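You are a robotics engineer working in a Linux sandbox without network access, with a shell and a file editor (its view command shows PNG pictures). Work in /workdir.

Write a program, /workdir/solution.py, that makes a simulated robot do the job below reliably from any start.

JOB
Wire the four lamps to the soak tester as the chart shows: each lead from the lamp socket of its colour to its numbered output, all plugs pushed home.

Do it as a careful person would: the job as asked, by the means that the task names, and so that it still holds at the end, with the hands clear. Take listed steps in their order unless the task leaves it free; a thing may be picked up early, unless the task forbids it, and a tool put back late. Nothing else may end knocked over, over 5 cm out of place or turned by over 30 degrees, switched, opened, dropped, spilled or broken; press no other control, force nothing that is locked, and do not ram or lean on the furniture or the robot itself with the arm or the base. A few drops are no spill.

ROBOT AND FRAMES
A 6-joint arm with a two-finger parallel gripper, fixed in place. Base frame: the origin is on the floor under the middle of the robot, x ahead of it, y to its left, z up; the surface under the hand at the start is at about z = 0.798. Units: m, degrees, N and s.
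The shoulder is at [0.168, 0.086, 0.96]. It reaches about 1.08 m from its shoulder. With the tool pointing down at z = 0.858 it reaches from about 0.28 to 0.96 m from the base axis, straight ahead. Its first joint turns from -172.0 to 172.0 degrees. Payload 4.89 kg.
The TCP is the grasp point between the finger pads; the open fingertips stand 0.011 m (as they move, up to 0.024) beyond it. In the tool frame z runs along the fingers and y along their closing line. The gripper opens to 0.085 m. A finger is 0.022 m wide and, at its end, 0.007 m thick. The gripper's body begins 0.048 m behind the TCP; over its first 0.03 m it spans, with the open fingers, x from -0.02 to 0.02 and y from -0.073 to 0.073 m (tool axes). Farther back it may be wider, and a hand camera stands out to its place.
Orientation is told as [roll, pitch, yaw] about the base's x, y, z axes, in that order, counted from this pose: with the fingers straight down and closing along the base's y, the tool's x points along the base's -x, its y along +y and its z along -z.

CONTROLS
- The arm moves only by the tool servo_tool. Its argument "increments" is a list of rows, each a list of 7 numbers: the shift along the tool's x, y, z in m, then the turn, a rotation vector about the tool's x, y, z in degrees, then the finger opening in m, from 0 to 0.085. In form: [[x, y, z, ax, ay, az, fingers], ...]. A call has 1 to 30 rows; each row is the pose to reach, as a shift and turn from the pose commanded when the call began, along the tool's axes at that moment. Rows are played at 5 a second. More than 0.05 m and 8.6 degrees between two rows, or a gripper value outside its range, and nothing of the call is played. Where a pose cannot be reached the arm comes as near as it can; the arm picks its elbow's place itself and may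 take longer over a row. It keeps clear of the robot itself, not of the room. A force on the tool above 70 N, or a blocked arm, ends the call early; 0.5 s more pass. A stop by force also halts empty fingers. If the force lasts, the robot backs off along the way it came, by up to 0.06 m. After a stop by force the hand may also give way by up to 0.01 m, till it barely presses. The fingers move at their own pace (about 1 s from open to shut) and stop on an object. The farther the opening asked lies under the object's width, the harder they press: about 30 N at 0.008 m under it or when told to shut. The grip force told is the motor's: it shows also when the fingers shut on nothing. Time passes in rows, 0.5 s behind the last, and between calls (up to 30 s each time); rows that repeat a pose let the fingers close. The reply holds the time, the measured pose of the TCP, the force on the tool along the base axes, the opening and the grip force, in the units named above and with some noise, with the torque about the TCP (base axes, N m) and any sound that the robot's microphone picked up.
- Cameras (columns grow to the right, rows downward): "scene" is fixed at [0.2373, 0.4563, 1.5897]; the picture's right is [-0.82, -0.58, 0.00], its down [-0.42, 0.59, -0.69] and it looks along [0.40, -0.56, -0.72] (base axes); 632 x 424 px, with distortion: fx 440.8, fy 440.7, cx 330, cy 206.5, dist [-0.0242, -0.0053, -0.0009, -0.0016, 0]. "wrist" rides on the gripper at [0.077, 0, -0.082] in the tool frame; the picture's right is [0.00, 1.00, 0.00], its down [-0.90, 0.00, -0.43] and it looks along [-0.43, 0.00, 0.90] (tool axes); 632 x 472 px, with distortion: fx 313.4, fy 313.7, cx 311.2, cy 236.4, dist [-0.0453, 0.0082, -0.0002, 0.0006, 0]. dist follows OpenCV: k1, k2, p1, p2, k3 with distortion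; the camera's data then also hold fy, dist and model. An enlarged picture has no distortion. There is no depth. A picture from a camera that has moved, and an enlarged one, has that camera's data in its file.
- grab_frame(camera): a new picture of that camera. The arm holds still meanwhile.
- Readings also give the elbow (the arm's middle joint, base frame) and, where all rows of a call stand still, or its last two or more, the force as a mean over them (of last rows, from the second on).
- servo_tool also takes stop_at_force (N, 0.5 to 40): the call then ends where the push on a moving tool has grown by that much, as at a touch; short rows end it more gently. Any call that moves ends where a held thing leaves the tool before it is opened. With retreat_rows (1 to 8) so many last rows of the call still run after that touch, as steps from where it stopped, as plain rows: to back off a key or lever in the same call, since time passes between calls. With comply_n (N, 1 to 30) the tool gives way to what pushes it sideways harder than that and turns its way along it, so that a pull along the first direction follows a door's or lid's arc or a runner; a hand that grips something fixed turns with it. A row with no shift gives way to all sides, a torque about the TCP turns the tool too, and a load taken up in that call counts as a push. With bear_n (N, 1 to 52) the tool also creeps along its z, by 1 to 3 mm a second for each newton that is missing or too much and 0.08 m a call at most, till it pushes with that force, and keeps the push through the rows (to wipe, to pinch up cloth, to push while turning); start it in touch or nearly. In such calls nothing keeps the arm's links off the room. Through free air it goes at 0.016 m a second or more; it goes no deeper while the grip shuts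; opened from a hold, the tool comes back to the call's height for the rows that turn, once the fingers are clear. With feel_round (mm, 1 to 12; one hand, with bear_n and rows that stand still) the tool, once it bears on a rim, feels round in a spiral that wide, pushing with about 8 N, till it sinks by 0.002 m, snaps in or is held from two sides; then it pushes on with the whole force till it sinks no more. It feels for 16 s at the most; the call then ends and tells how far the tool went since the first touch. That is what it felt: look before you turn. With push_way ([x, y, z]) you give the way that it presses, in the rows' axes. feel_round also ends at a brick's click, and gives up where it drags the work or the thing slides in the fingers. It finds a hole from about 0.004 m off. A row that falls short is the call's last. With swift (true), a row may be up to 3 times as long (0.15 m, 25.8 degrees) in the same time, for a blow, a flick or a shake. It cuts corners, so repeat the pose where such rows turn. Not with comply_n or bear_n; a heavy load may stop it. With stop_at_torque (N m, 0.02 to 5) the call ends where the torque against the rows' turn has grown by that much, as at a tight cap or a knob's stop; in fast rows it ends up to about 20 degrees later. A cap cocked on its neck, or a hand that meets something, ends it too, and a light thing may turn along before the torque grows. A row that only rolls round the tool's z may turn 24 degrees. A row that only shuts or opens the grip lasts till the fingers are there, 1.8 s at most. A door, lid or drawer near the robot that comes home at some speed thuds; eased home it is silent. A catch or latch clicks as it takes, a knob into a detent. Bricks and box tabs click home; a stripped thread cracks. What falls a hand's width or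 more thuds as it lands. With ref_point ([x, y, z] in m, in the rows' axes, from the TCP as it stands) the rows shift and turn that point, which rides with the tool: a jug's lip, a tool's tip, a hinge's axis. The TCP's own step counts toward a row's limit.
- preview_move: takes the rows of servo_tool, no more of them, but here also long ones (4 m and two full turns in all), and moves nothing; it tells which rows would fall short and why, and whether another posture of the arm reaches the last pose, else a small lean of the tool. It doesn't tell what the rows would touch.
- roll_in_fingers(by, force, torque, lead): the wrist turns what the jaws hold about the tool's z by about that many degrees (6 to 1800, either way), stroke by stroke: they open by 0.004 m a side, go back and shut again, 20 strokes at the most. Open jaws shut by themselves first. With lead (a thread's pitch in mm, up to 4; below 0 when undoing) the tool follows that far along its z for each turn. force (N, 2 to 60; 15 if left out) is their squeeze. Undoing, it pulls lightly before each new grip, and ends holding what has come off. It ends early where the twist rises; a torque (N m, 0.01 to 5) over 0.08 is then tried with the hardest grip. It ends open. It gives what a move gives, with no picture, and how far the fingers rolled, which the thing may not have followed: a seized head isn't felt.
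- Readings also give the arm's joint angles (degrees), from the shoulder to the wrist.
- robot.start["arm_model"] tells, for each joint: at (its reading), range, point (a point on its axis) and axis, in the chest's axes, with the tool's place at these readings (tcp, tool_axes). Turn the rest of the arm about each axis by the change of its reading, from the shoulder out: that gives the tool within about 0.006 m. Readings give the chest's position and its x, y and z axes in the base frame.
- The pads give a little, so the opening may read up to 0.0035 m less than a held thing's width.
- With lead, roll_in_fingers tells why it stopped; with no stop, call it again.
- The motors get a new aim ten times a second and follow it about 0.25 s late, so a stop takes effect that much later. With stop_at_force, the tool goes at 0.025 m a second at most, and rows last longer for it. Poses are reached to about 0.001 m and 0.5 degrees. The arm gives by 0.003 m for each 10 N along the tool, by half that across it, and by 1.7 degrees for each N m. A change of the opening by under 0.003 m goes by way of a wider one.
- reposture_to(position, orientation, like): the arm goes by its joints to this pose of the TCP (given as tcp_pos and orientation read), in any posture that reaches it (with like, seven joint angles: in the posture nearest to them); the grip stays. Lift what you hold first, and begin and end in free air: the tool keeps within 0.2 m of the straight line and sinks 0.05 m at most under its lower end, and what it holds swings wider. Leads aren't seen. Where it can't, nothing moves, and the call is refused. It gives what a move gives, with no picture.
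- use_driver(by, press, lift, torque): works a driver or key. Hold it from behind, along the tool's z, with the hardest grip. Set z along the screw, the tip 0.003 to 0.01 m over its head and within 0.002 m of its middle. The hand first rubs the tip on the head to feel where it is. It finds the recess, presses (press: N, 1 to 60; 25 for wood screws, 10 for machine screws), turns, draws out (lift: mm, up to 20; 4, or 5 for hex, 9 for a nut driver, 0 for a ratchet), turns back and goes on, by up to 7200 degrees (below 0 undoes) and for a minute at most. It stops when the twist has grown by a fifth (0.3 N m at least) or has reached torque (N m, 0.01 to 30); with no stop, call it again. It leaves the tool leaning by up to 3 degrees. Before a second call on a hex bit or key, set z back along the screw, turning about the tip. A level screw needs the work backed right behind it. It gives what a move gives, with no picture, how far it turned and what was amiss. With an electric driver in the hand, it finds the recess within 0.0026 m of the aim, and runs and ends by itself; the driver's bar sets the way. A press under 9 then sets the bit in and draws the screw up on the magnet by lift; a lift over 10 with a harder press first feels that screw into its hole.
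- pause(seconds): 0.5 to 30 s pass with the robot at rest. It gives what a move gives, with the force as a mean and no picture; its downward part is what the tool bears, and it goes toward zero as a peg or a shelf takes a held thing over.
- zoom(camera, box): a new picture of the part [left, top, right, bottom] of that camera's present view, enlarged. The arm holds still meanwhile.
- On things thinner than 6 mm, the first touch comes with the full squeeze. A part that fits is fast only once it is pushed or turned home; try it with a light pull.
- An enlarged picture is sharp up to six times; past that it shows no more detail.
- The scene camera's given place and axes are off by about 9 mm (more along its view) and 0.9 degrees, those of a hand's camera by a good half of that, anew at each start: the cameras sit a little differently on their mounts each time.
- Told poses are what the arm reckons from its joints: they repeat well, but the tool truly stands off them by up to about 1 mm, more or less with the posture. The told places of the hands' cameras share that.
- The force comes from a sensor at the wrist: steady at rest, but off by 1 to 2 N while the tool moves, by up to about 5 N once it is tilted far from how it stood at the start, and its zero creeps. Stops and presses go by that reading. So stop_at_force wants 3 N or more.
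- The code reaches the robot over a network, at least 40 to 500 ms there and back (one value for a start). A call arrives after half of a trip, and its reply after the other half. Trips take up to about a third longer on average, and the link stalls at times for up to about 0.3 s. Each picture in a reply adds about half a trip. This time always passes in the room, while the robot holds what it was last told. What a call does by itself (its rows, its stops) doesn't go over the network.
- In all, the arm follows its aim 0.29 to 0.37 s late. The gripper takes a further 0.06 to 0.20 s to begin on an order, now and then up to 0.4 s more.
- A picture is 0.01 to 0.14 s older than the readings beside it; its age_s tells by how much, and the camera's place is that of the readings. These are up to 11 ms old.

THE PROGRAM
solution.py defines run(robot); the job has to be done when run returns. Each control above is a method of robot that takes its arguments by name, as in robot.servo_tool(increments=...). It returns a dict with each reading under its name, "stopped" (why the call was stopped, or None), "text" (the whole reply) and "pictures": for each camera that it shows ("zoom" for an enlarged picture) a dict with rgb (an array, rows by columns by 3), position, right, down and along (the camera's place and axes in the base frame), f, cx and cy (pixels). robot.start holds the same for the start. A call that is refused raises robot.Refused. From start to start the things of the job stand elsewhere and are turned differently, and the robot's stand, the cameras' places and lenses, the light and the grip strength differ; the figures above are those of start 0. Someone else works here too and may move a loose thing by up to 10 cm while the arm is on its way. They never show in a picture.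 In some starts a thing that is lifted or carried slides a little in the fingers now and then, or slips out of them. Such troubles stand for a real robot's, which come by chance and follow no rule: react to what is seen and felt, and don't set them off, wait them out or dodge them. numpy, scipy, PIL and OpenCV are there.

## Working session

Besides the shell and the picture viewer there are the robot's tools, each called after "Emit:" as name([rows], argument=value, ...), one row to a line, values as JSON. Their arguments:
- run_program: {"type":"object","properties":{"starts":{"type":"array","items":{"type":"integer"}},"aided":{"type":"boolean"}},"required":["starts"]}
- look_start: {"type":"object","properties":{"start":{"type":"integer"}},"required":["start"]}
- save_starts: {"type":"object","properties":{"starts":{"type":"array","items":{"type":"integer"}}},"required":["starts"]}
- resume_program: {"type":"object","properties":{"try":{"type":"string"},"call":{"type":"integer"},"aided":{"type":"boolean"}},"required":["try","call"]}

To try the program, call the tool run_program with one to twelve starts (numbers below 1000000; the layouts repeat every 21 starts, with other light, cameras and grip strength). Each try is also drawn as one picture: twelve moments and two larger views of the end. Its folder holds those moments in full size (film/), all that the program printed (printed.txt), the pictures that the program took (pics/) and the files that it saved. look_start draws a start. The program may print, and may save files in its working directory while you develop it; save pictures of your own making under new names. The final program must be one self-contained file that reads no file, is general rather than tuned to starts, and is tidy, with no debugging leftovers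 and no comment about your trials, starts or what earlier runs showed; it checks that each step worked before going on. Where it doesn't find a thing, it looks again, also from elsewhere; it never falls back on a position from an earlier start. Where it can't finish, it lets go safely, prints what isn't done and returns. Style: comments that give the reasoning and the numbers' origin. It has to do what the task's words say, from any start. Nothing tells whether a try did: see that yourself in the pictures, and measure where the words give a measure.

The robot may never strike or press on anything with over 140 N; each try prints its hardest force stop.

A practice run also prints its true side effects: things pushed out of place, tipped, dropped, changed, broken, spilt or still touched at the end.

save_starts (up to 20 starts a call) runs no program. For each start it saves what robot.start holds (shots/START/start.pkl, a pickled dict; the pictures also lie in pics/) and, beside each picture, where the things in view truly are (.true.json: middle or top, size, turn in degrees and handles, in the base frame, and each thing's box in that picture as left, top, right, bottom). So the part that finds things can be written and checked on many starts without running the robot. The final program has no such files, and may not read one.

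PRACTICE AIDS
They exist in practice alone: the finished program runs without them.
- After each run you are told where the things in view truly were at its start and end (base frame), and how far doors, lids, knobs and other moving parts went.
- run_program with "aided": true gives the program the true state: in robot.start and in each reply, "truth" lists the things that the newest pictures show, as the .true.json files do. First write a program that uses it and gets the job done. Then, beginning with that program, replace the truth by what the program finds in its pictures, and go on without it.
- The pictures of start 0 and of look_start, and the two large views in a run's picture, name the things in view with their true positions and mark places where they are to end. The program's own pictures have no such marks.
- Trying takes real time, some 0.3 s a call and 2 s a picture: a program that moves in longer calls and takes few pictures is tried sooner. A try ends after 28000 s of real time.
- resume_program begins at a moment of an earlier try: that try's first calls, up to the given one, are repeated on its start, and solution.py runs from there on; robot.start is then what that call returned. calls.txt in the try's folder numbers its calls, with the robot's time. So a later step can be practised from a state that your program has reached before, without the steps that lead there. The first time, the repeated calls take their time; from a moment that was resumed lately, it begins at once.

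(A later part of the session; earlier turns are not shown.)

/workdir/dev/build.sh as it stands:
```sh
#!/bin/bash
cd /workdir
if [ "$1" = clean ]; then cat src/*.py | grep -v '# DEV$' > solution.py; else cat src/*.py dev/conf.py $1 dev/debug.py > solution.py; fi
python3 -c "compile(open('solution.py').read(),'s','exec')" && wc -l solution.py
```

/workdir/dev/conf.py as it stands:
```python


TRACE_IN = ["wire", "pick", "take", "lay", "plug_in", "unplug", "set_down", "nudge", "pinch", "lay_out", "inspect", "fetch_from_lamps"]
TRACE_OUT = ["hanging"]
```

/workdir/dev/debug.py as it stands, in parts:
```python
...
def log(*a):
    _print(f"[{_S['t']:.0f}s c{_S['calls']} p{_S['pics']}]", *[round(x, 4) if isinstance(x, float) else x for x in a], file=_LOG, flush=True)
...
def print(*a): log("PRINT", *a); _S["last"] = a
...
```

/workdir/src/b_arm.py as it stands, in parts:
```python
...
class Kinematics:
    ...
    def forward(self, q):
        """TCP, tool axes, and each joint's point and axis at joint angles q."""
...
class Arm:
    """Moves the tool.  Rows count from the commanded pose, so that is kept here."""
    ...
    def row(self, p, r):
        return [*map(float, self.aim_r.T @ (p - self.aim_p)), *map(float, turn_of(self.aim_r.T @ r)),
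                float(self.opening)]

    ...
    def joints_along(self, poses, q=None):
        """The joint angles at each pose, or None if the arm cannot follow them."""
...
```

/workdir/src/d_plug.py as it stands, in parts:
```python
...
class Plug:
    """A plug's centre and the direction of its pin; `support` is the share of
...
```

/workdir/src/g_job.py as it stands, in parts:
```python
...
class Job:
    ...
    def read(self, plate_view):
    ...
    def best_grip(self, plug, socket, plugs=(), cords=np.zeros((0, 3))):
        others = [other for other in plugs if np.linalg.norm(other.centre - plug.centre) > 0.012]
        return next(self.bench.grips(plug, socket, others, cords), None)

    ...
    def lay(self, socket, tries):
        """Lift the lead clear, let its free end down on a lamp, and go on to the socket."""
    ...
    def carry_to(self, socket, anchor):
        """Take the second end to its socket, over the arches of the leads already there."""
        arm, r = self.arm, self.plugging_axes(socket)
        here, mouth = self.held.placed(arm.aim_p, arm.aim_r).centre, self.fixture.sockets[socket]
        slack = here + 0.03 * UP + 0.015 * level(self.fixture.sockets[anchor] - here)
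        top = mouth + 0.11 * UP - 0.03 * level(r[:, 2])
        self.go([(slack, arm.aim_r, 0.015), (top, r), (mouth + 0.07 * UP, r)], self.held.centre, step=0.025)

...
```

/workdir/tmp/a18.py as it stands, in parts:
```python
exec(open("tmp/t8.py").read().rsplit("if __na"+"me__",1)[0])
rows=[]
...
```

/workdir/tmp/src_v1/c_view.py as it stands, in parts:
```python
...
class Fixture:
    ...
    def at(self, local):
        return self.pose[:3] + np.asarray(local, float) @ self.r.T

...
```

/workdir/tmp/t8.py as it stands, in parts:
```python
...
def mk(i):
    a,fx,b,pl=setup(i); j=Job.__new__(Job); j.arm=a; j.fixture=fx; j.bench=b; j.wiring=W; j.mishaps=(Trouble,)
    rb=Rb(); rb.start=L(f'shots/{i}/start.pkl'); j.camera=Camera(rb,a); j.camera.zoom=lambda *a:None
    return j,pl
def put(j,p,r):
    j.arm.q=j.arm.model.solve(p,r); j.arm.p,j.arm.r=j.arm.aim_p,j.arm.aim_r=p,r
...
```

View /workdir/tmp/m.png

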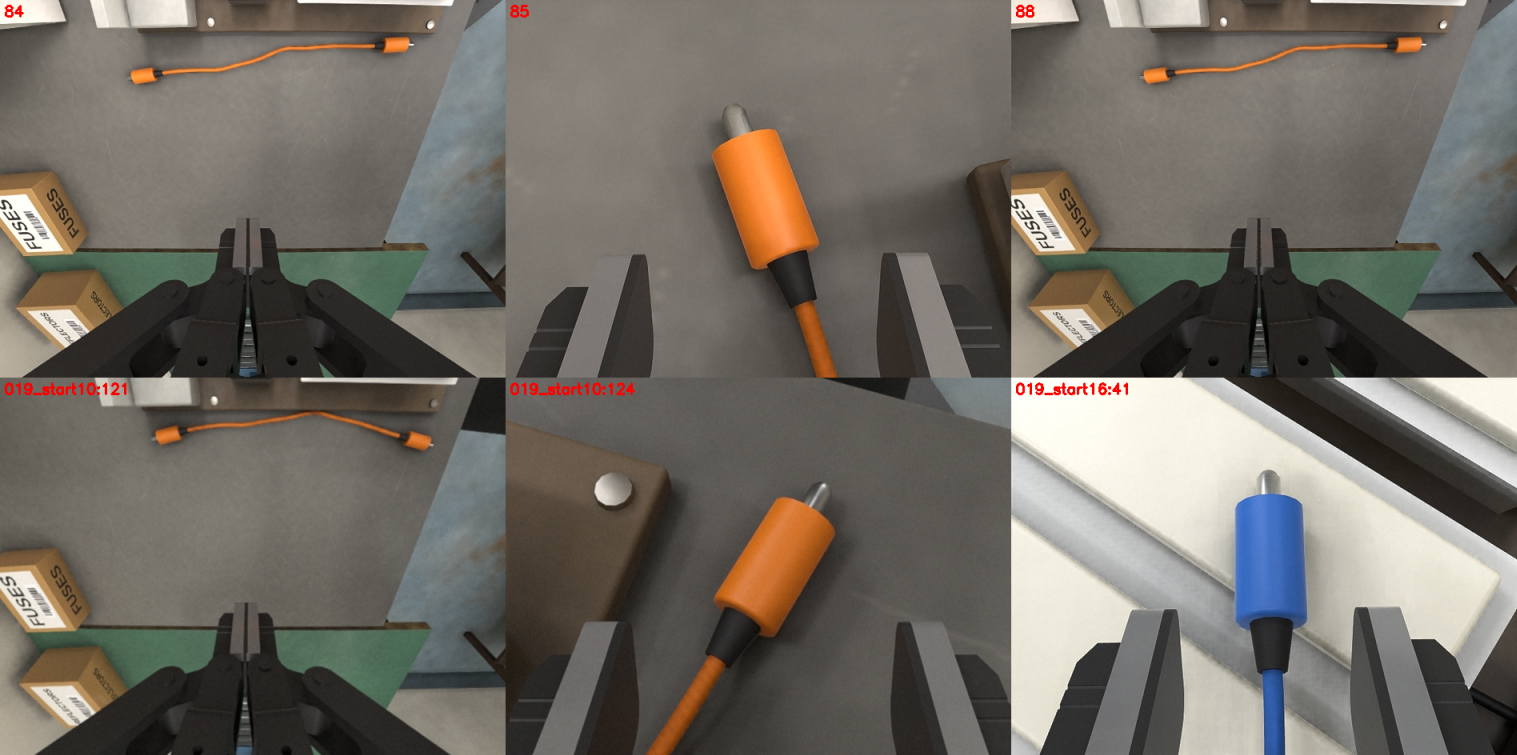

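```bash
cd /workdir && sed -n 243,246p runs/019_start16/calls.txt | cut -c1-400; grep -h PREVIEW runs/019_start*/log.txt | grep -o "the arm would [a-z' ]*\|joint [0-9] at its end\|out of reach" | sort | uniq -c; grep -c PREVIEW runs/019_start*/log.txt; cat > tmp/t10.py <<'E'
exec(open("tmp/t8.py").read().rsplit("if __na"+"me__",1)[0])
np.set_printoptions(precision=2)
def allows(s,poses):
    for n,(q,(p,r)) in enumerate(zip(s.joints_along(poses),poses),1): print(n,q.round(),p,s.model.forward(q)[2][3:5].ravel())
    return True
j,_=mk(16); fx=j.fixture=j.bench.fixture=Run('019_start16').fx
print(j.arm.model.points,j.arm.model.axes,j.arm.model.at,j.arm.model.low,j.arm.model.high)
g=j.best_grip(Plug(fx.at([-.096,-.045,.019]),fx.r@[-.574,.802,-.166]),7); put(j,g.p,g.r); j.held=g.held
Arm.allows=allows
j.carry_to(7,13)
j,_=mk(10); fx=j.fixture=j.bench.fixture=Run('019_start10').fx
g=j.best_grip(Plug(fx.at([-.195,.285,-.045]),fx.r@[-.962,.161,-.219]),9); put(j,g.p,g.r); j.held=g.held
j.bench.clear0=j.bench.clear
def once(*a,**k): j.bench.clear0(*a,**k); raise SystemExit
j.bench.clear=once
j.lay(9,0)
E
python3 tmp/t10.py
```

```text
243 398.4 s servo_tool
244 398.5 s preview_move
245 399.6 s pause
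246 399.6 s preview_move
    582 the arm would meet the robot's body
runs/019_start0/log.txt:0
runs/019_start1/log.txt:0
runs/019_start10/log.txt:507
runs/019_start11/log.txt:0
runs/019_start13/log.txt:0
runs/019_start15/log.txt:0
runs/019_start16/log.txt:75
runs/019_start17/log.txt:0
runs/019_start19/log.txt:0
runs/019_start3/log.txt:0
runs/019_start4/log.txt:0
runs/019_start9/log.txt:0
[[ 0.06  0.    0.96]
 [ 0.19 -0.06  0.96]
 [-0.05 -0.27  1.27]
 [-0.21 -0.62  1.33]
 [-0.09 -0.67  1.33]
 [-0.13 -0.76  1.23]] [[ 0.    0.    1.  ]
 [ 0.91 -0.41  0.  ]
 [ 0.91 -0.41  0.  ]
 [-0.91  0.41  0.  ]
 [ 0.41  0.91  0.  ]
 [-0.   -0.   -1.  ]] [-113.98   42.83   38.72   81.55   90.01 -113.95] [-170.  -95.    2.  -66. -170. -175.] [170. 112. 164. 273. 170. 175.]
1 [-91.  29.  98.  87.  85.   6.] [ 0.21 -0.44  0.84] [ 0.06 -0.52  1.09  0.18 -0.52  1.09]
2 [-91.  29.  97.  86.  85.   6.] [ 0.21 -0.45  0.85] [ 0.06 -0.52  1.1   0.19 -0.53  1.1 ]
3 [-91.  29.  96.  84.  84.   7.] [ 0.21 -0.45  0.86] [ 0.06 -0.53  1.11  0.19 -0.53  1.11]
4 [-91.  26.  98.  90.  85.   2.] [ 0.21 -0.46  0.87] [ 0.06 -0.51  1.12  0.18 -0.51  1.12]
5 [-92.  23. 101.  96.  85.  -3.] [ 0.2  -0.47  0.88] [ 0.05 -0.49  1.14  0.18 -0.5   1.14]
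6 [-93.  20. 104. 102.  85.  -8.] [ 0.19 -0.48  0.88] [ 0.05 -0.47  1.14  0.17 -0.48  1.14]
7 [-94.  18. 107. 108.  84. -14.] [ 0.19 -0.49  0.89] [ 0.04 -0.45  1.15  0.16 -0.46  1.15]
8 [-95.  15. 110. 115.  83. -19.] [ 0.18 -0.5   0.89] [ 0.03 -0.43  1.15  0.15 -0.44  1.15]
9 [-97.  13. 113. 122.  81. -25.] [ 0.17 -0.51  0.9 ] [ 0.02 -0.41  1.14  0.14 -0.43  1.14]
10 [-99.  12. 116. 128.  78. -31.] [ 0.16 -0.52  0.9 ] [ 0.   -0.39  1.14  0.13 -0.41  1.14]
11 [-101.   11.  118.  135.   75.  -37.] [ 0.16 -0.53  0.91] [-0.01 -0.38  1.13  0.12 -0.4   1.13]
12 [-104.   11.  121.  141.   70.  -43.] [ 0.15 -0.54  0.91] [-0.02 -0.36  1.12  0.1  -0.39  1.12]
13 [-107.   11.  123.  147.   65.  -49.] [ 0.14 -0.56  0.91] [-0.04 -0.35  1.1   0.09 -0.39  1.1 ]
14 [-109.   12.  125.  153.   60.  -55.] [ 0.13 -0.57  0.92] [-0.05 -0.34  1.09  0.07 -0.38  1.09]
15 [-112.   14.  126.  158.   54.  -61.] [ 0.12 -0.58  0.92] [-0.07 -0.33  1.07  0.05 -0.38  1.07]
16 [-110.   18.  125.  162.   54.  -59.] [ 0.14 -0.59  0.9 ] [-0.06 -0.35  1.05  0.06 -0.39  1.05]
17 [-109.   22.  124.  166.   55.  -57.] [ 0.15 -0.6   0.88] [-0.05 -0.36  1.03  0.07 -0.4   1.03]
1 [ 42.  19. 123. 104.  90.  11.] [0.2  0.31 0.8 ] [0.34 0.26 1.05 0.25 0.36 1.05]
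2 [ 42.  13. 123. 103.  90.  16.] [0.21 0.32 0.84] [0.33 0.25 1.1  0.24 0.35 1.1 ]
3 [ 42.   6. 122. 102.  89.  22.] [0.22 0.33 0.88] [0.32 0.24 1.14 0.23 0.34 1.14]
4 [ 42.   1. 121. 101.  89.  28.] [0.22 0.33 0.92] [0.31 0.23 1.18 0.22 0.33 1.18]
5 [ 43.  -4. 119. 100.  90.  35.] [0.23 0.34 0.96] [0.3  0.23 1.22 0.21 0.32 1.22]
6 [ 44.  -7. 116.  99.  91.  42.] [0.24 0.35 1.  ] [0.28 0.22 1.25 0.2  0.32 1.25]
7 [ 45. -10. 114.  99.  93.  49.] [0.25 0.36 1.04] [0.27 0.22 1.29 0.18 0.31 1.29]
8 [ 47. -12. 110.  99.  96.  56.] [0.25 0.37 1.08] [0.26 0.22 1.32 0.17 0.31 1.32]
9 [ 49. -13. 107.  99.  99.  63.] [0.26 0.38 1.12] [0.25 0.23 1.35 0.16 0.31 1.35]
10 [ 44. -18. 111.  98.  99.  58.] [0.27 0.34 1.12] [0.24 0.19 1.35 0.16 0.28 1.35]
11 [ 37. -23. 114.  97.  98.  52.] [0.28 0.29 1.12] [0.23 0.14 1.34 0.16 0.24 1.34]
```

```bash
cd /workdir && ls runs/019_start16/film | head -20; python3 -c "
import cv2
a=cv2.imread('runs/019_start10/film.png'); print(a.shape); cv2.imwrite('tmp/m.png',cv2.resize(a,None,fx=.8,fy=.8,interpolation=cv2.INTER_AREA))"
```

```text
00_0s.png
01_187s.png
02_472s.png
03_1127s.png
04_1723s.png
05_2886s.png
06_3546s.png
07_4837s.png
08_5946s.png
09_8094s.png
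10_9448s.png
11_10588s.png
(1000, 1280, 3)
```

View /workdir/tmp/m.png

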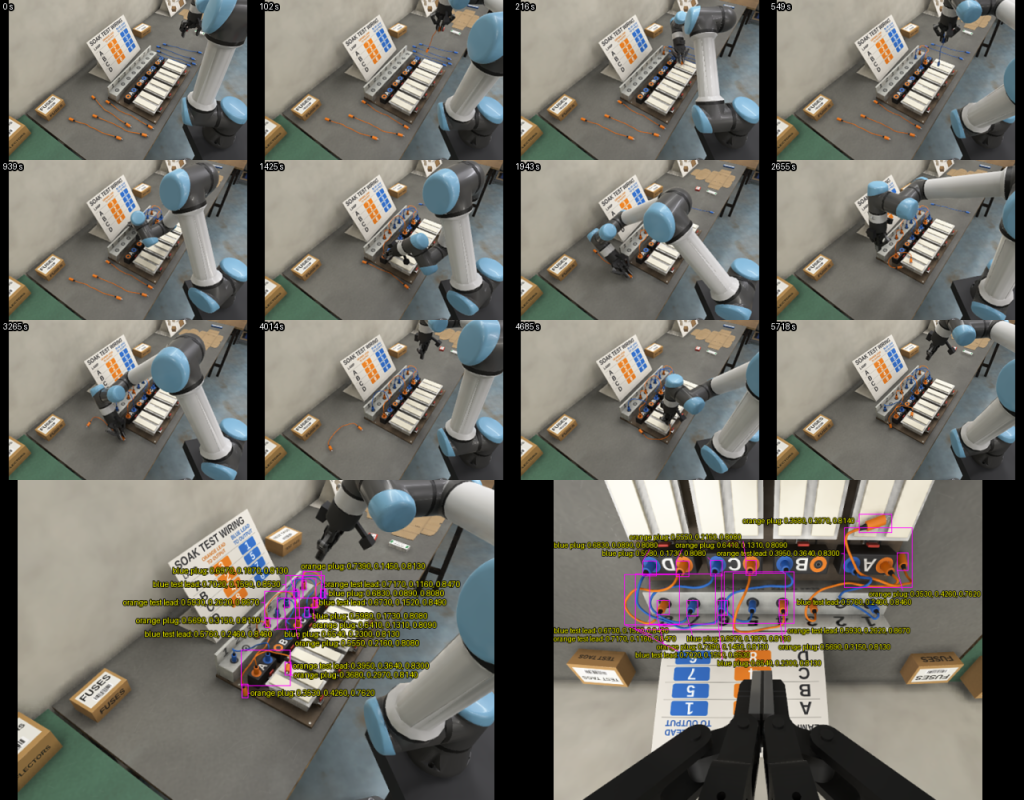

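```bash
cd /workdir && cat > dev/e13.py <<'E'

def run(robot):
    import pickle, time
    arm = Arm(robot); m = arm.model; rng = np.random.default_rng(int(abs(arm.q[0]) * 100)); out = []; t0 = time.time()
    while len(out) < 700 and time.time() - t0 < 240:
        q = rng.uniform([-135, -35, 30, 40, 35, -170], [80, 65, 145, 185, 145, 170])
        p, r, *_ = m.forward(q)
        if not 0.76 < p[2] < 1.25 or r[2, 2] > -0.5: continue
        mid = np.array([q[0], 10, 85, 105, 90, q[5]])
        qs = [arm.q + (mid - arm.q) * t for t in np.linspace(0, 1, 7)[1:]] + [mid + (q - mid) * t for t in np.linspace(0, 1, 25)[1:]]
        rows = np.array([arm.row(*m.forward(x)[:2]) for x in qs])
        for last, spin in zip(rows[:, 3:6], rows[1:, 3:6]):
            if np.linalg.norm(spin - last) > 180: spin *= 1 - 360 / np.linalg.norm(spin)
        try: reply = robot._r.preview_move(increments=rows.tolist())
        except robot.Refused as e: log(e); continue
        out.append((np.array(qs), reply.get("would fall short")))
    pickle.dump((robot.start["arm_model"], out), open("probe.pkl", "wb"))
E
dev/build.sh dev/e13.py
```

```text
1841 solution.py
```

Emit:
run_program(starts=[10,16,0])

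```text
start 10: the program ran to its end; ended at 95 s after 356 calls; force stops 0; side effects: none; picture: runs/020_start10/film.png
truly, at the start (base frame, m): orange test lead middle [0.299, 0.404, 0.743]; orange plug middle [0.194, 0.302, 0.747], turned -46.0 degrees; orange plug middle [0.406, 0.506, 0.747], turned -46.0 degrees; blue test lead middle [0.722, 0.001, 0.743]; blue plug middle [0.622, -0.106, 0.747], turned -42.0 degrees; blue plug middle [0.82, 0.11, 0.747], turned -42.0 degrees; orange test lead middle [0.34, 0.508, 0.744]; orange plug middle [0.229, 0.416, 0.747], turned -48.0 degrees; orange plug middle [0.458, 0.589, 0.747], turned -56.0 degrees; blue test lead middle [0.729, -0.047, 0.743]; blue plug middle [0.63, -0.151, 0.747], turned -44.0 degrees; blue plug middle [0.828, 0.058, 0.747], turned -44.0 degrees; orange test lead middle [0.235, 0.468, 0.743]; orange plug middle [0.156, 0.345, 0.747], turned -30.0 degrees; orange plug middle [0.321, 0.586, 0.747], turned -35.0 degrees; blue test lead middle [0.787, -0.064, 0.743]
truly, at the end (base frame, m): orange test lead middle [0.299, 0.404, 0.743]; orange plug middle [0.194, 0.302, 0.747], turned -46.0 degrees; orange plug middle [0.406, 0.506, 0.747], turned -46.0 degrees; blue test lead middle [0.722, 0.001, 0.743]; blue plug middle [0.622, -0.106, 0.747], turned -42.0 degrees; blue plug middle [0.82, 0.11, 0.747], turned -42.0 degrees; orange test lead middle [0.34, 0.508, 0.744]; orange plug middle [0.229, 0.416, 0.747], turned -48.0 degrees; orange plug middle [0.458, 0.589, 0.747], turned -56.0 degrees; blue test lead middle [0.729, -0.047, 0.743]; blue plug middle [0.63, -0.151, 0.747], turned -44.0 degrees; blue plug middle [0.828, 0.058, 0.747], turned -44.0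 degrees; orange test lead middle [0.235, 0.468, 0.743]; orange plug middle [0.156, 0.345, 0.747], turned -30.0 degrees; orange plug middle [0.321, 0.586, 0.747], turned -35.0 degrees; blue test lead middle [0.787, -0.064, 0.743]

start 16: the program ran to its end; ended at 30 s after 365 calls; force stops 0; side effects: none; picture: runs/020_start16/film.png
truly, at the start (base frame, m): orange test lead middle [0.485, -0.22, 0.743]; orange plug middle [0.388, -0.109, 0.747], turned -137.0 degrees; orange plug middle [0.571, -0.339, 0.747], turned -146.0 degrees; blue test lead middle [0.034, -0.652, 0.746]; blue plug middle [-0.058, -0.54, 0.747], turned -133.0 degrees; blue plug middle [0.078, -0.787, 0.747], turned -172.0 degrees; orange test lead middle [0.557, -0.263, 0.743]; orange plug middle [0.464, -0.153, 0.747], turned -135.0 degrees; orange plug middle [0.639, -0.381, 0.747], turned -149.0 degrees; blue test lead middle [0.145, -0.73, 0.743]; blue plug middle [0.027, -0.65, 0.747], turned -130.0 degrees; blue plug middle [0.272, -0.798, 0.747], turned -115.0 degrees; orange test lead middle [0.561, -0.187, 0.743]; orange plug middle [0.474, -0.069, 0.747], turned -144.0 degrees; orange plug middle [0.648, -0.306, 0.747], turned -144.0 degrees; blue test lead middle [0.06, -0.717, 0.743]
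truly, at the end (base frame, m): orange test lead middle [0.485, -0.22, 0.743]; orange plug middle [0.388, -0.109, 0.747], turned -137.0 degrees; orange plug middle [0.571, -0.339, 0.747], turned -146.0 degrees; blue test lead middle [0.034, -0.652, 0.746]; blue plug middle [-0.058, -0.54, 0.747], turned -133.0 degrees; blue plug middle [0.078, -0.787, 0.747], turned -172.0 degrees; orange test lead middle [0.557, -0.263, 0.743]; orange plug middle [0.464, -0.153, 0.747], turned -135.0 degrees; orange plug middle [0.639, -0.381, 0.747], turned -149.0 degrees; blue test lead middle [0.145, -0.73, 0.743]; blue plug middle [0.027, -0.65, 0.747], turned -130.0 degrees; blue plug middle [0.272, -0.798, 0.747], turned -115.0 degrees; orange test lead middle [0.561, -0.187, 0.743]; orange plug middle [0.474, -0.069, 0.747], turned -144.0 degrees; orange plug middle [0.648, -0.306, 0.747], turned -144.0 degrees; blue test lead middle [0.06, -0.717, 0.743]

start 0: the program ran to its end; ended at 93 s after 406 calls; force stops 0; side effects: none; picture: runs/020_start0/film.png
truly, at the start (base frame, m): orange test lead middle [0.624, 0.036, 0.743]; orange plug middle [0.477, 0.023, 0.747], turned -79.0 degrees; orange plug middle [0.77, 0.027, 0.747], turned -95.0 degrees; blue test lead middle [0.605, -0.558, 0.743]; blue plug middle [0.458, -0.551, 0.747], turned -93.0 degrees; orange test lead middle [0.532, 0.064, 0.743]; orange plug middle [0.388, 0.059, 0.747], turned -87.0 degrees; orange plug middle [0.676, 0.067, 0.747], turned -89.0 degrees; blue test lead middle [0.663, -0.628, 0.743]; blue plug middle [0.52, -0.609, 0.747], turned -97.0 degrees; blue plug middle [0.806, -0.644, 0.747], turned -95.0 degrees; orange test lead middle [0.54, 0.122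, 0.743]; orange plug middle [0.394, 0.115, 0.747], turned -88.0 degrees; orange plug middle [0.687, 0.127, 0.747], turned -88.0 degrees; blue test lead middle [0.571, -0.627, 0.745]; blue plug middle [0.426, -0.644, 0.747], turned -88.0 degrees
truly, at the end (base frame, m): orange test lead middle [0.624, 0.036, 0.743]; orange plug middle [0.477, 0.023, 0.747], turned -79.0 degrees; orange plug middle [0.77, 0.027, 0.747], turned -95.0 degrees; blue test lead middle [0.605, -0.558, 0.743]; blue plug middle [0.458, -0.551, 0.747], turned -93.0 degrees; orange test lead middle [0.532, 0.064, 0.743]; orange plug middle [0.388, 0.059, 0.747], turned -87.0 degrees; orange plug middle [0.676, 0.067, 0.747], turned -89.0 degrees; blue test lead middle [0.663, -0.628, 0.743]; blue plug middle [0.52, -0.609, 0.747], turned -97.0 degrees; blue plug middle [0.806, -0.644, 0.747], turned -95.0 degrees; orange test lead middle [0.54, 0.122, 0.743]; orange plug middle [0.394, 0.115, 0.747], turned -88.0 degrees; orange plug middle [0.687, 0.127, 0.747], turned -88.0 degrees; blue test lead middle [0.571, -0.627, 0.745]; blue plug middle [0.426, -0.644, 0.747], turned -88.0 degrees
```

```bash
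cd /workdir && wc -l src/*.py dev/debug.py dev/conf.py dev/build.sh && cat dev/build.sh dev/conf.py dev/debug.py && cat src/a_head.py src/b_arm.py
```

```text
   82 src/a_head.py
  216 src/b_arm.py
  276 src/c_view.py
  288 src/d_plug.py
   72 src/e_chart.py
  179 src/f_plan.py
  645 src/g_job.py
   62 dev/debug.py
    4 dev/conf.py
    4 dev/build.sh
 1828 total
#!/bin/bash
cd /workdir
if [ "$1" = clean ]; then cat src/*.py | grep -v '# DEV$' > solution.py; else cat src/*.py dev/conf.py $1 dev/debug.py > solution.py; fi
python3 -c "compile(open('solution.py').read(),'s','exec')" && wc -l solution.py


TRACE_IN = ["wire", "pick", "take", "lay", "plug_in", "unplug", "set_down", "nudge", "pinch", "lay_out", "inspect", "fetch_from_lamps"]
TRACE_OUT = ["hanging"]


# ======== development tracing (not part of the final program)
import time as _time
np.set_printoptions(precision=3, suppress=True, linewidth=200)
_S = {"t": 0.0, "pics": 0, "calls": 0, "job": None, "t0": _time.time()}
def log(*a):
    _print(f"[{_S['t']:.0f}s c{_S['calls']} p{_S['pics']}]", *[round(x, 4) if isinstance(x, float) else x for x in a], file=_LOG, flush=True)
import builtins as _b
_print = _b.print; _LOG = open("log.txt", "w")
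def print(*a): log("PRINT", *a); _S["last"] = a
class _Robot:
    def __init__(self, robot): self._r = robot; self.start = robot.start; self.Refused = robot.Refused
    def __getattr__(self, name):
        def call(**kw):
            reply = getattr(self._r, name)(**kw)
            _S["reply"] = reply if name != "preview_move" else _S.get("reply"); _S["calls"] += 1; _S["t"] = reply.get("time_s", _S["t"]); _S["pics"] += len(reply.get("pictures") or {})
            if reply.get("stopped"): log("STOP", reply["stopped"])
            if "out of reach" in reply["text"]: log("REACH", [l for l in reply["text"].splitlines() if "reach" in l])
            if "would fall short" in reply: log("PREVIEW", reply["would fall short"][:150])
            for line in reply["text"].splitlines():
                if any(w in line for w in ("sound", "click", "thud", "heard")): log("SOUND", line[:200])
            return reply
        return call
def _show(x):
    f = _S["job"].fixture
    if isinstance(x, Grip): return f"Grip(c={f.local(x.plug.centre)} pin={x.plug.pin @ f.r} cost={x.cost:.1f} held={x.held.centre*1e3} {np.degrees(np.arccos(x.held.pin[2])):.0f})"
    if isinstance(x, Plug): return f"Plug(c={f.local(x.centre)} pin={x.pin @ f.r} s={x.support:.2f})"
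    if isinstance(x, np.ndarray) and x.size > 9 or isinstance(x, View) or callable(x): return "."
    if isinstance(x, (list, tuple)): return "[" + " ".join(_show(y) for y in x) + "]"
    return str(x)
def truth_of(colour):
    f = _S["job"].fixture; out = []
    for t in _S["reply"].get("truth", []):
        c = f.local(t["centre"]) if "centre" in t else None
        if colour + " plug" in t["name"] and abs(c[1]) < 0.26 and np.linalg.norm(SOCKETS + [0, 0, 0.013] - c, axis=1).min() > 0.008:
            out.append(f"TRUE c={c} yaw={(t['yaw'] - 90 - f.pose[3]) % 360:.0f} tilt={t['tilt']}")
    return out
def truth_near(c):
    f = _S["job"].fixture
    return [f"TRUE c={f.local(t['centre'])} yaw={(t['yaw'] - 90 - f.pose[3]) % 180:.0f} tilt={t['tilt']}" for t in _S["reply"].get("truth", []) if "plug" in t["name"] and np.linalg.norm(t["centre"] - c) < 0.03]
def _trace(name, result=False):
    inner = getattr(Job, name)
    def outer(self, *a, **k):
        _S["job"] = self
        if not result: log(">", name, *[_show(x) for x in a])
        out = inner(self, *a, **k)
        if result: log("<", name, _show(out))
        return out
    setattr(Job, name, outer)
for _n in TRACE_IN: _trace(_n)
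for _n in TRACE_OUT: _trace(_n, True)
_read = Job.read
def _read2(self, v):
    log("CAL", list(np.round(self.fixture.pose, 5).tolist()), list(np.round(self.camera.mount_error, 5).tolist()), self.camera.cast.tolist())
    _read(self, v)
    log("CHART", self.wiring, self.fixture.local(self.bench.chart.origin), np.degrees(np.arcsin(self.bench.chart.r[:, 0] @ self.fixture.x)))
Job.read = _read2
_run = run
def run(robot):
    try: _run(_Robot(robot))
    finally: log("END real", round(_time.time() - _S["t0"])); _print(*_S.get("last", ""))
"""Wire four lamps to the soak tester as the chart shows."""

import functools
import re
from collections import Counter

import cv2
import numpy as np
from scipy.ndimage import gaussian_filter1d, label, map_coordinates
from scipy.optimize import least_squares, linear_sum_assignment
from scipy.signal import convolve
from scipy.spatial.transform import Rotation

UP = np.array([0.0, 0.0, 1.0])
TOOL_DOWN = np.diag([-1.0, 1.0, -1.0])  # tool axes at orientation [0, 0, 0]

# The plug, measured in enlarged pictures: a coloured cylinder with the pin at
# its front and a black sleeve at its back.  Its "centre" is the cylinder's.
PLUG_R, PLUG_HALF, PIN, SLEEVE = 0.0075, 0.013, 0.010, 0.010
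CORD_R, CORD_LENGTH = 0.002, 0.255

# The fixture, triangulated from hand-camera pictures.  Its frame has the origin
# amid the row of lamp sockets, in their face; x runs to the tester, y along the
# row towards lamp A and output 1.  Where it stands is found anew in every run.
PITCH = 0.06
COLUMN_Y = 0.21 - PITCH * np.arange(8)
SOCKETS = np.array([[0.0, y, 0.0] for y in COLUMN_Y]
                   + [[0.08, y, 0.0048] for y in COLUMN_Y])
RING_R = [0.0149] * 8 + [0.0125] * 8
TABLE_Z, RIM_Z, STRIP_Z = -0.0561, 0.003, 0.011
LAMP_Y = (0.18, 0.06, -0.06, -0.18)
STRIP_Y = [y + side for y in LAMP_Y for side in (0.025, -0.025)]
# Its solid parts as boxes: x from, to; y from, to; top.
SOLIDS = np.array(
    [[-2.0, 2.0, -2.0, 2.0, TABLE_Z],                                # table
     [-0.215, 0.115, -0.252, 0.252, -0.045],                         # base board
     [0.055, 0.110, -0.247, 0.247, 0.0048],                          # tester
     [0.108, 0.116, -0.247, 0.247, 0.047]]                           # its number plate
    + [[-0.185, -0.045, y - 0.0515, y + 0.0515, RIM_Z] for y in LAMP_Y]
    + [[-0.180, -0.050, y - 0.0175, y + 0.0175, STRIP_Z] for y in STRIP_Y]
    + [[-0.018, 0.018, y - 0.049, y + 0.049, 0.0] for y in LAMP_Y]   # socket boxes
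    + [[-0.207, -0.022, y - 0.016, y + 0.016, 0.0] for y in LAMP_Y])  # lamp clamps

# The fingertips stand this far beyond the TCP at openings under 0.035 m.
TIP_Z, FINGER_HALF = 0.0237, 0.011


class Trouble(Exception):
    """A step did not work out; the caller looks again and retries."""


# ---------------------------------------------------------------- geometry

def unit(v):
    v = np.asarray(v, float)
    return v / np.linalg.norm(v, axis=-1, keepdims=True)


def turn(rotation_vector):
    """Rotation matrix of a rotation vector in degrees."""
    return Rotation.from_rotvec(np.asarray(rotation_vector, float), degrees=True).as_matrix()


def turn_of(matrix):
    return Rotation.from_matrix(matrix).as_rotvec(degrees=True)


def turn_onto(a, b):
    """The smallest rotation that takes direction a to direction b."""
    axis = np.cross(a, b)
    size = np.linalg.norm(axis)
    return turn(axis / max(size, 1e-12) * np.degrees(np.arctan2(size, a @ b)))


def level(v):
    return unit([v[0], v[1], 0.0])


def segment_distance(points, a, b):
    """Distance of points from the segment a-b."""
    t = np.clip((points - a) @ (b - a) / max((b - a) @ (b - a), 1e-12), 0, 1)
    return np.linalg.norm(points - a - t[..., None] * (b - a), axis=-1)


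# ---------------------------------------------------------------- the arm

class Kinematics:
    """The arm's model, used to see beforehand whether a move can be made."""

    def __init__(self, start):
        model = start["arm_model"]
        self.used = [i for i, axis in enumerate(model["axis"]) if np.any(axis)]
        chest, axes = np.array(start["chest position"]), np.array(start["chest axes"])
        self.at = np.array(model["at"])[self.used]
        self.low, self.high = np.array(model["range"])[self.used].T
        self.points = chest + np.array(model["point"])[self.used] @ axes
        self.axes = unit(np.array(model["axis"])[self.used] @ axes)
        self.tcp = chest + np.array(model["tcp"]) @ axes
        self.tool = Rotation.from_matrix((np.array(model["tool_axes"]) @ axes).T).as_matrix()

    def forward(self, q):
        """TCP, tool axes, and each joint's point and axis at joint angles q."""
        rot, shift = np.eye(3), np.zeros(3)
        points, axes = np.empty((6, 3)), np.empty((6, 3))
        for i, step in enumerate(turn(self.axes * (q - self.at)[:, None])):
            points[i], axes[i] = rot @ self.points[i] + shift, rot @ self.axes[i]
            rot = rot @ step
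            shift = points[i] - rot @ self.points[i]
        return rot @ self.tcp + shift, rot @ self.tool, points, axes

    def follow(self, q, position, rot):
        """Joint angles for a pose, reached from q; None if it is too near a limit."""
        q = np.array(q, float)
        least = 0.0 if self.margin(q) > 0 else self.margin(q) - 1  # an arm at a limit may leave it
        for _ in range(40):
            p, r, points, axes = self.forward(q)
            error = np.r_[position - p, np.radians(turn_of(rot @ r.T))]
            if np.abs(error).max() < 5e-4:
                return q if self.margin(q) > least else None
            jacobian = np.vstack([np.cross(axes, p - points).T, axes.T])
            step = jacobian.T @ np.linalg.solve(jacobian @ jacobian.T + 1e-4 * np.eye(6), error)
            q += np.degrees(step) * min(1.0, 0.4 / np.abs(step).max())
        return None

    def margin(self, q):
        """Degrees to spare.  The model is good to 6 mm only, so the elbow stays
        18 degrees bent; the wrist stays 20 degrees off its singular posture."""
        return min((q - self.low).min() - 6, (self.high - q).min() - 6,
                   q[2] - 18, q[4] - 20, 160 - q[4])

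    def solve(self, position, rot):
        """Joint angles for a pose in the posture of the start, whatever the way there."""
        wrist = position - 0.24 * rot[:, 2] - self.points[0]
        bearing = np.degrees(np.arctan2(wrist[1], wrist[0]) - np.arcsin(
            min(0.9, 0.134 / np.hypot(wrist[0], wrist[1]))))  # 0.134: the wrist's side offset
        q = np.array([bearing, 20.0, 90.0, 110.0, 90.0, 0.0])
        _, r, _, axes = self.forward(q)
        twist = turn_of(turn_onto(rot[:, 2], r[:, 2]) @ rot @ r.T) @ axes[5]
        for spin in (twist, twist - 360 * np.sign(twist)):
            q[5] = spin
            found = self.follow(q, position, rot) if abs(spin) < 230 else None
            if found is not None:
                return found
        return None

    def balls(self, q):
        """Balls (x, y, z, radius) round the forearm's end and the wrist joints."""
        _, _, points, axes = self.forward(q)
        elbow, first, second, third = points[2:]
        forearm = [first + 0.3 * (elbow - first), first, first + 0.35 * (first - second)]
        wrist = [(first + second) / 2, second, second + 0.2 * (second - third),
                 (second + third) / 2, third, third - 0.02 * axes[5], third + 0.05 * axes[5]]
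        return np.c_[forearm + wrist, [0.075] * len(forearm) + [0.052] * len(wrist)]


@functools.lru_cache
def hand_balls(opening):
    """Balls (x, y, z, radius) in tool axes that fill the hand and its camera,
    after the given finger sizes and pictures of the linkage."""
    half = opening / 2
    balls = [[0, 0, -0.095, 0.042], [0, 0, -0.13, 0.042], [0, 0, -0.16, 0.042],
             [0, 0, -0.07, 0.026], [-0.04, 0, -0.115, 0.018],
             [0.082, 0, -0.093, 0.021], [0.055, 0, -0.11, 0.015]]
    for side in (-1, 1):
        for x in (-0.009, 0.0, 0.009):
            balls += [[x, side * (half + y), TIP_Z - 0.002, 0.002] for y in (0.002, 0.005)]
            balls += [[x * 0.8, side * (half + 0.004), TIP_Z - z, 0.004] for z in (0.009, 0.018)]
        for x in (-0.006, 0.006):
            balls += [[x, side * (half + 0.006), -0.004, 0.006],
                      [x, side * (half + 0.011), -0.019, 0.008],
                      [x, side * (half + 0.025), -0.028, 0.008],
                      [x * 2, side * (half / 2 + 0.012), -0.042, 0.009]]
        balls += [[0, side * (half * 0.75 + 0.034), -0.041, 0.01],
                  [0, side * (half * 0.5 + 0.044), -0.055, 0.01],
                  [0, side * (half * 0.2 + 0.056), -0.07, 0.011],
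                  [0, side * 0.044, -0.078, 0.012]]
    return np.array(balls, float)


class Arm:
    """Moves the tool.  Rows count from the commanded pose, so that is kept here."""

    ROW_M, ROW_DEG, ROWS = 0.049, 8.4, 30  # just under servo_tool's limits

    def __init__(self, robot):
        self.robot = robot
        self.model = Kinematics(robot.start)
        self.sounds = Counter()  # how often each sound was heard
        self.take(robot.start)
        self.aim_p, self.aim_r = self.p, self.r
        self.opening = min(robot.start["width"], 0.085)

    def take(self, reply):
        self.p = np.array(reply["tcp_pos"])
        self.r = Rotation.from_euler("xyz", reply["orientation"], degrees=True).as_matrix() @ TOOL_DOWN
        self.q = np.array(reply["joint angles"])[self.model.used]
        self.force = np.array(reply.get("mean force", reply["contact_force"]))
        self.width = reply["width"]
        self.stopped = reply["stopped"]
        for line in re.findall(r"heard: (.*)", reply["text"]):
            self.sounds.update(re.findall(r"snap|pop", line))

    def row(self, p, r):
        return [*map(float, self.aim_r.T @ (p - self.aim_p)), *map(float, turn_of(self.aim_r.T @ r)),
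                float(self.opening)]

    def allows(self, poses):
        """Ask the robot whether it can follow the poses; the model does not show its stand."""
        stride = -(-len(poses) // self.ROWS)
        rows = np.array([self.row(p, r) for p, r in poses[::-stride][::-1]])
        for last, spin in zip(rows[:, 3:6], rows[1:, 3:6]):
            if np.linalg.norm(spin - last) > 180:  # go on turning the same way past half a turn
                spin *= 1 - 360 / np.linalg.norm(spin)
        return "would fall short" not in self.robot.preview_move(increments=rows.tolist())

    def play(self, poses, **options):
        """Run the poses as rows; False if the robot ended them early."""
        while poses:
            rows = []
            for p, r in poses[:self.ROWS]:
                if rows and np.linalg.norm(rows[-1][3:6]) > 150:  # rotation vectors wrap at 180
                    break
                rows.append(self.row(p, r))
            reply = self.robot.servo_tool(increments=rows, **options)
            self.take(reply)
            if self.stopped or "out of reach" in reply["text"]:
                self.aim_p, self.aim_r = self.p, self.r
                self.stopped = self.stopped or "out of reach"
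                return False
            self.aim_p, self.aim_r = poses[len(rows) - 1]
            poses = poses[len(rows):]
        return True

    def rows(self, stations, point=np.zeros(3), step=ROW_M, start=None):
        """Poses that take a point of the tool along straight lines.  A station is
        (place, tool axes) or (place, tool axes, step)."""
        last_p, last_r = start or (self.aim_p, self.aim_r)
        poses = []
        for station in stations:
            place, rot = station[:2]
            origin, spin = last_p + last_r @ point, turn_of(last_r.T @ rot)
            angle = np.linalg.norm(spin)
            length = np.linalg.norm(place - origin) + np.radians(angle) * np.linalg.norm(point)
            count = int(np.ceil(max(length / (station[2:] or [step])[0], angle / self.ROW_DEG, 1e-6)))
            for t in np.arange(1, count + 1) / count:
                r = last_r @ turn(spin * t)
                poses.append((origin + (place - origin) * t - r @ point, r))
            last_p, last_r = poses[-1]
        return poses

    def joints_along(self, poses, q=None):
        """The joint angles at each pose, or None if the arm cannot follow them."""
        q, found = self.q if q is None else q, []
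        for p, r in poses:
            q = self.model.follow(q, p, r)
            if q is None:
                return None
            found.append(q)
        return found

    def move(self, stations, point=np.zeros(3), step=ROW_M, rest=0):
        poses = self.rows(stations, point, step)
        if not self.play(poses + poses[-1:] * rest):
            raise Trouble(f"a move ended early: {self.stopped}")

    def glide(self, places, point, step=0.04):
        """Take a point of the tool through places without setting a hanging lead swinging:
        the path is averaged twice over the swing's period of 0.9 s, which is 4.5 rows."""
        path = np.array([p for p, _ in self.rows([(place, self.aim_r) for place in places], point, step)])
        period = np.array([0.25, 1, 1, 1, 1, 0.25]) / 4.5
        steps = convolve(np.diff(path, axis=0, prepend=[self.aim_p]), np.convolve(period, period)[:, None])
        self.move([(p, self.aim_r) for p in self.aim_p + np.cumsum(steps, axis=0)])

    def rest(self, seconds):
        self.take(self.robot.pause(seconds=seconds))

    def grip(self, opening):
        self.opening = opening
        self.play([(self.aim_p, self.aim_r)])

    def swing(self, p, r, start=None, q=None):
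        """Stations to a pose.  They turn the tool the way the joints allow, which
        may be the long way round, and bow in where the line leaves the reach."""
        from_p, from_r = start or (self.aim_p, self.aim_r)
        q = self.q if q is None else q
        goal = self.model.solve(p, r)
        if goal is None:
            return None
        options = [[(p, r)]]
        middle = [self.model.forward(q + (goal - q) * t)[:2] for t in (0.25, 0.5, 0.75)]
        options.append([(from_p + (p - from_p) * t, m[1]) for t, m in zip((0.25, 0.5, 0.75), middle)]
                       + [(p, r)])
        options.append([(np.maximum(m[0], [-9, -9, min(from_p[2], p[2])]), m[1]) for m in middle]
                       + [(p, r)])
        for stations in options:
            if self.joints_along(self.rows(stations, start=(from_p, from_r)), q) is not None:
                return stations
        return None
```

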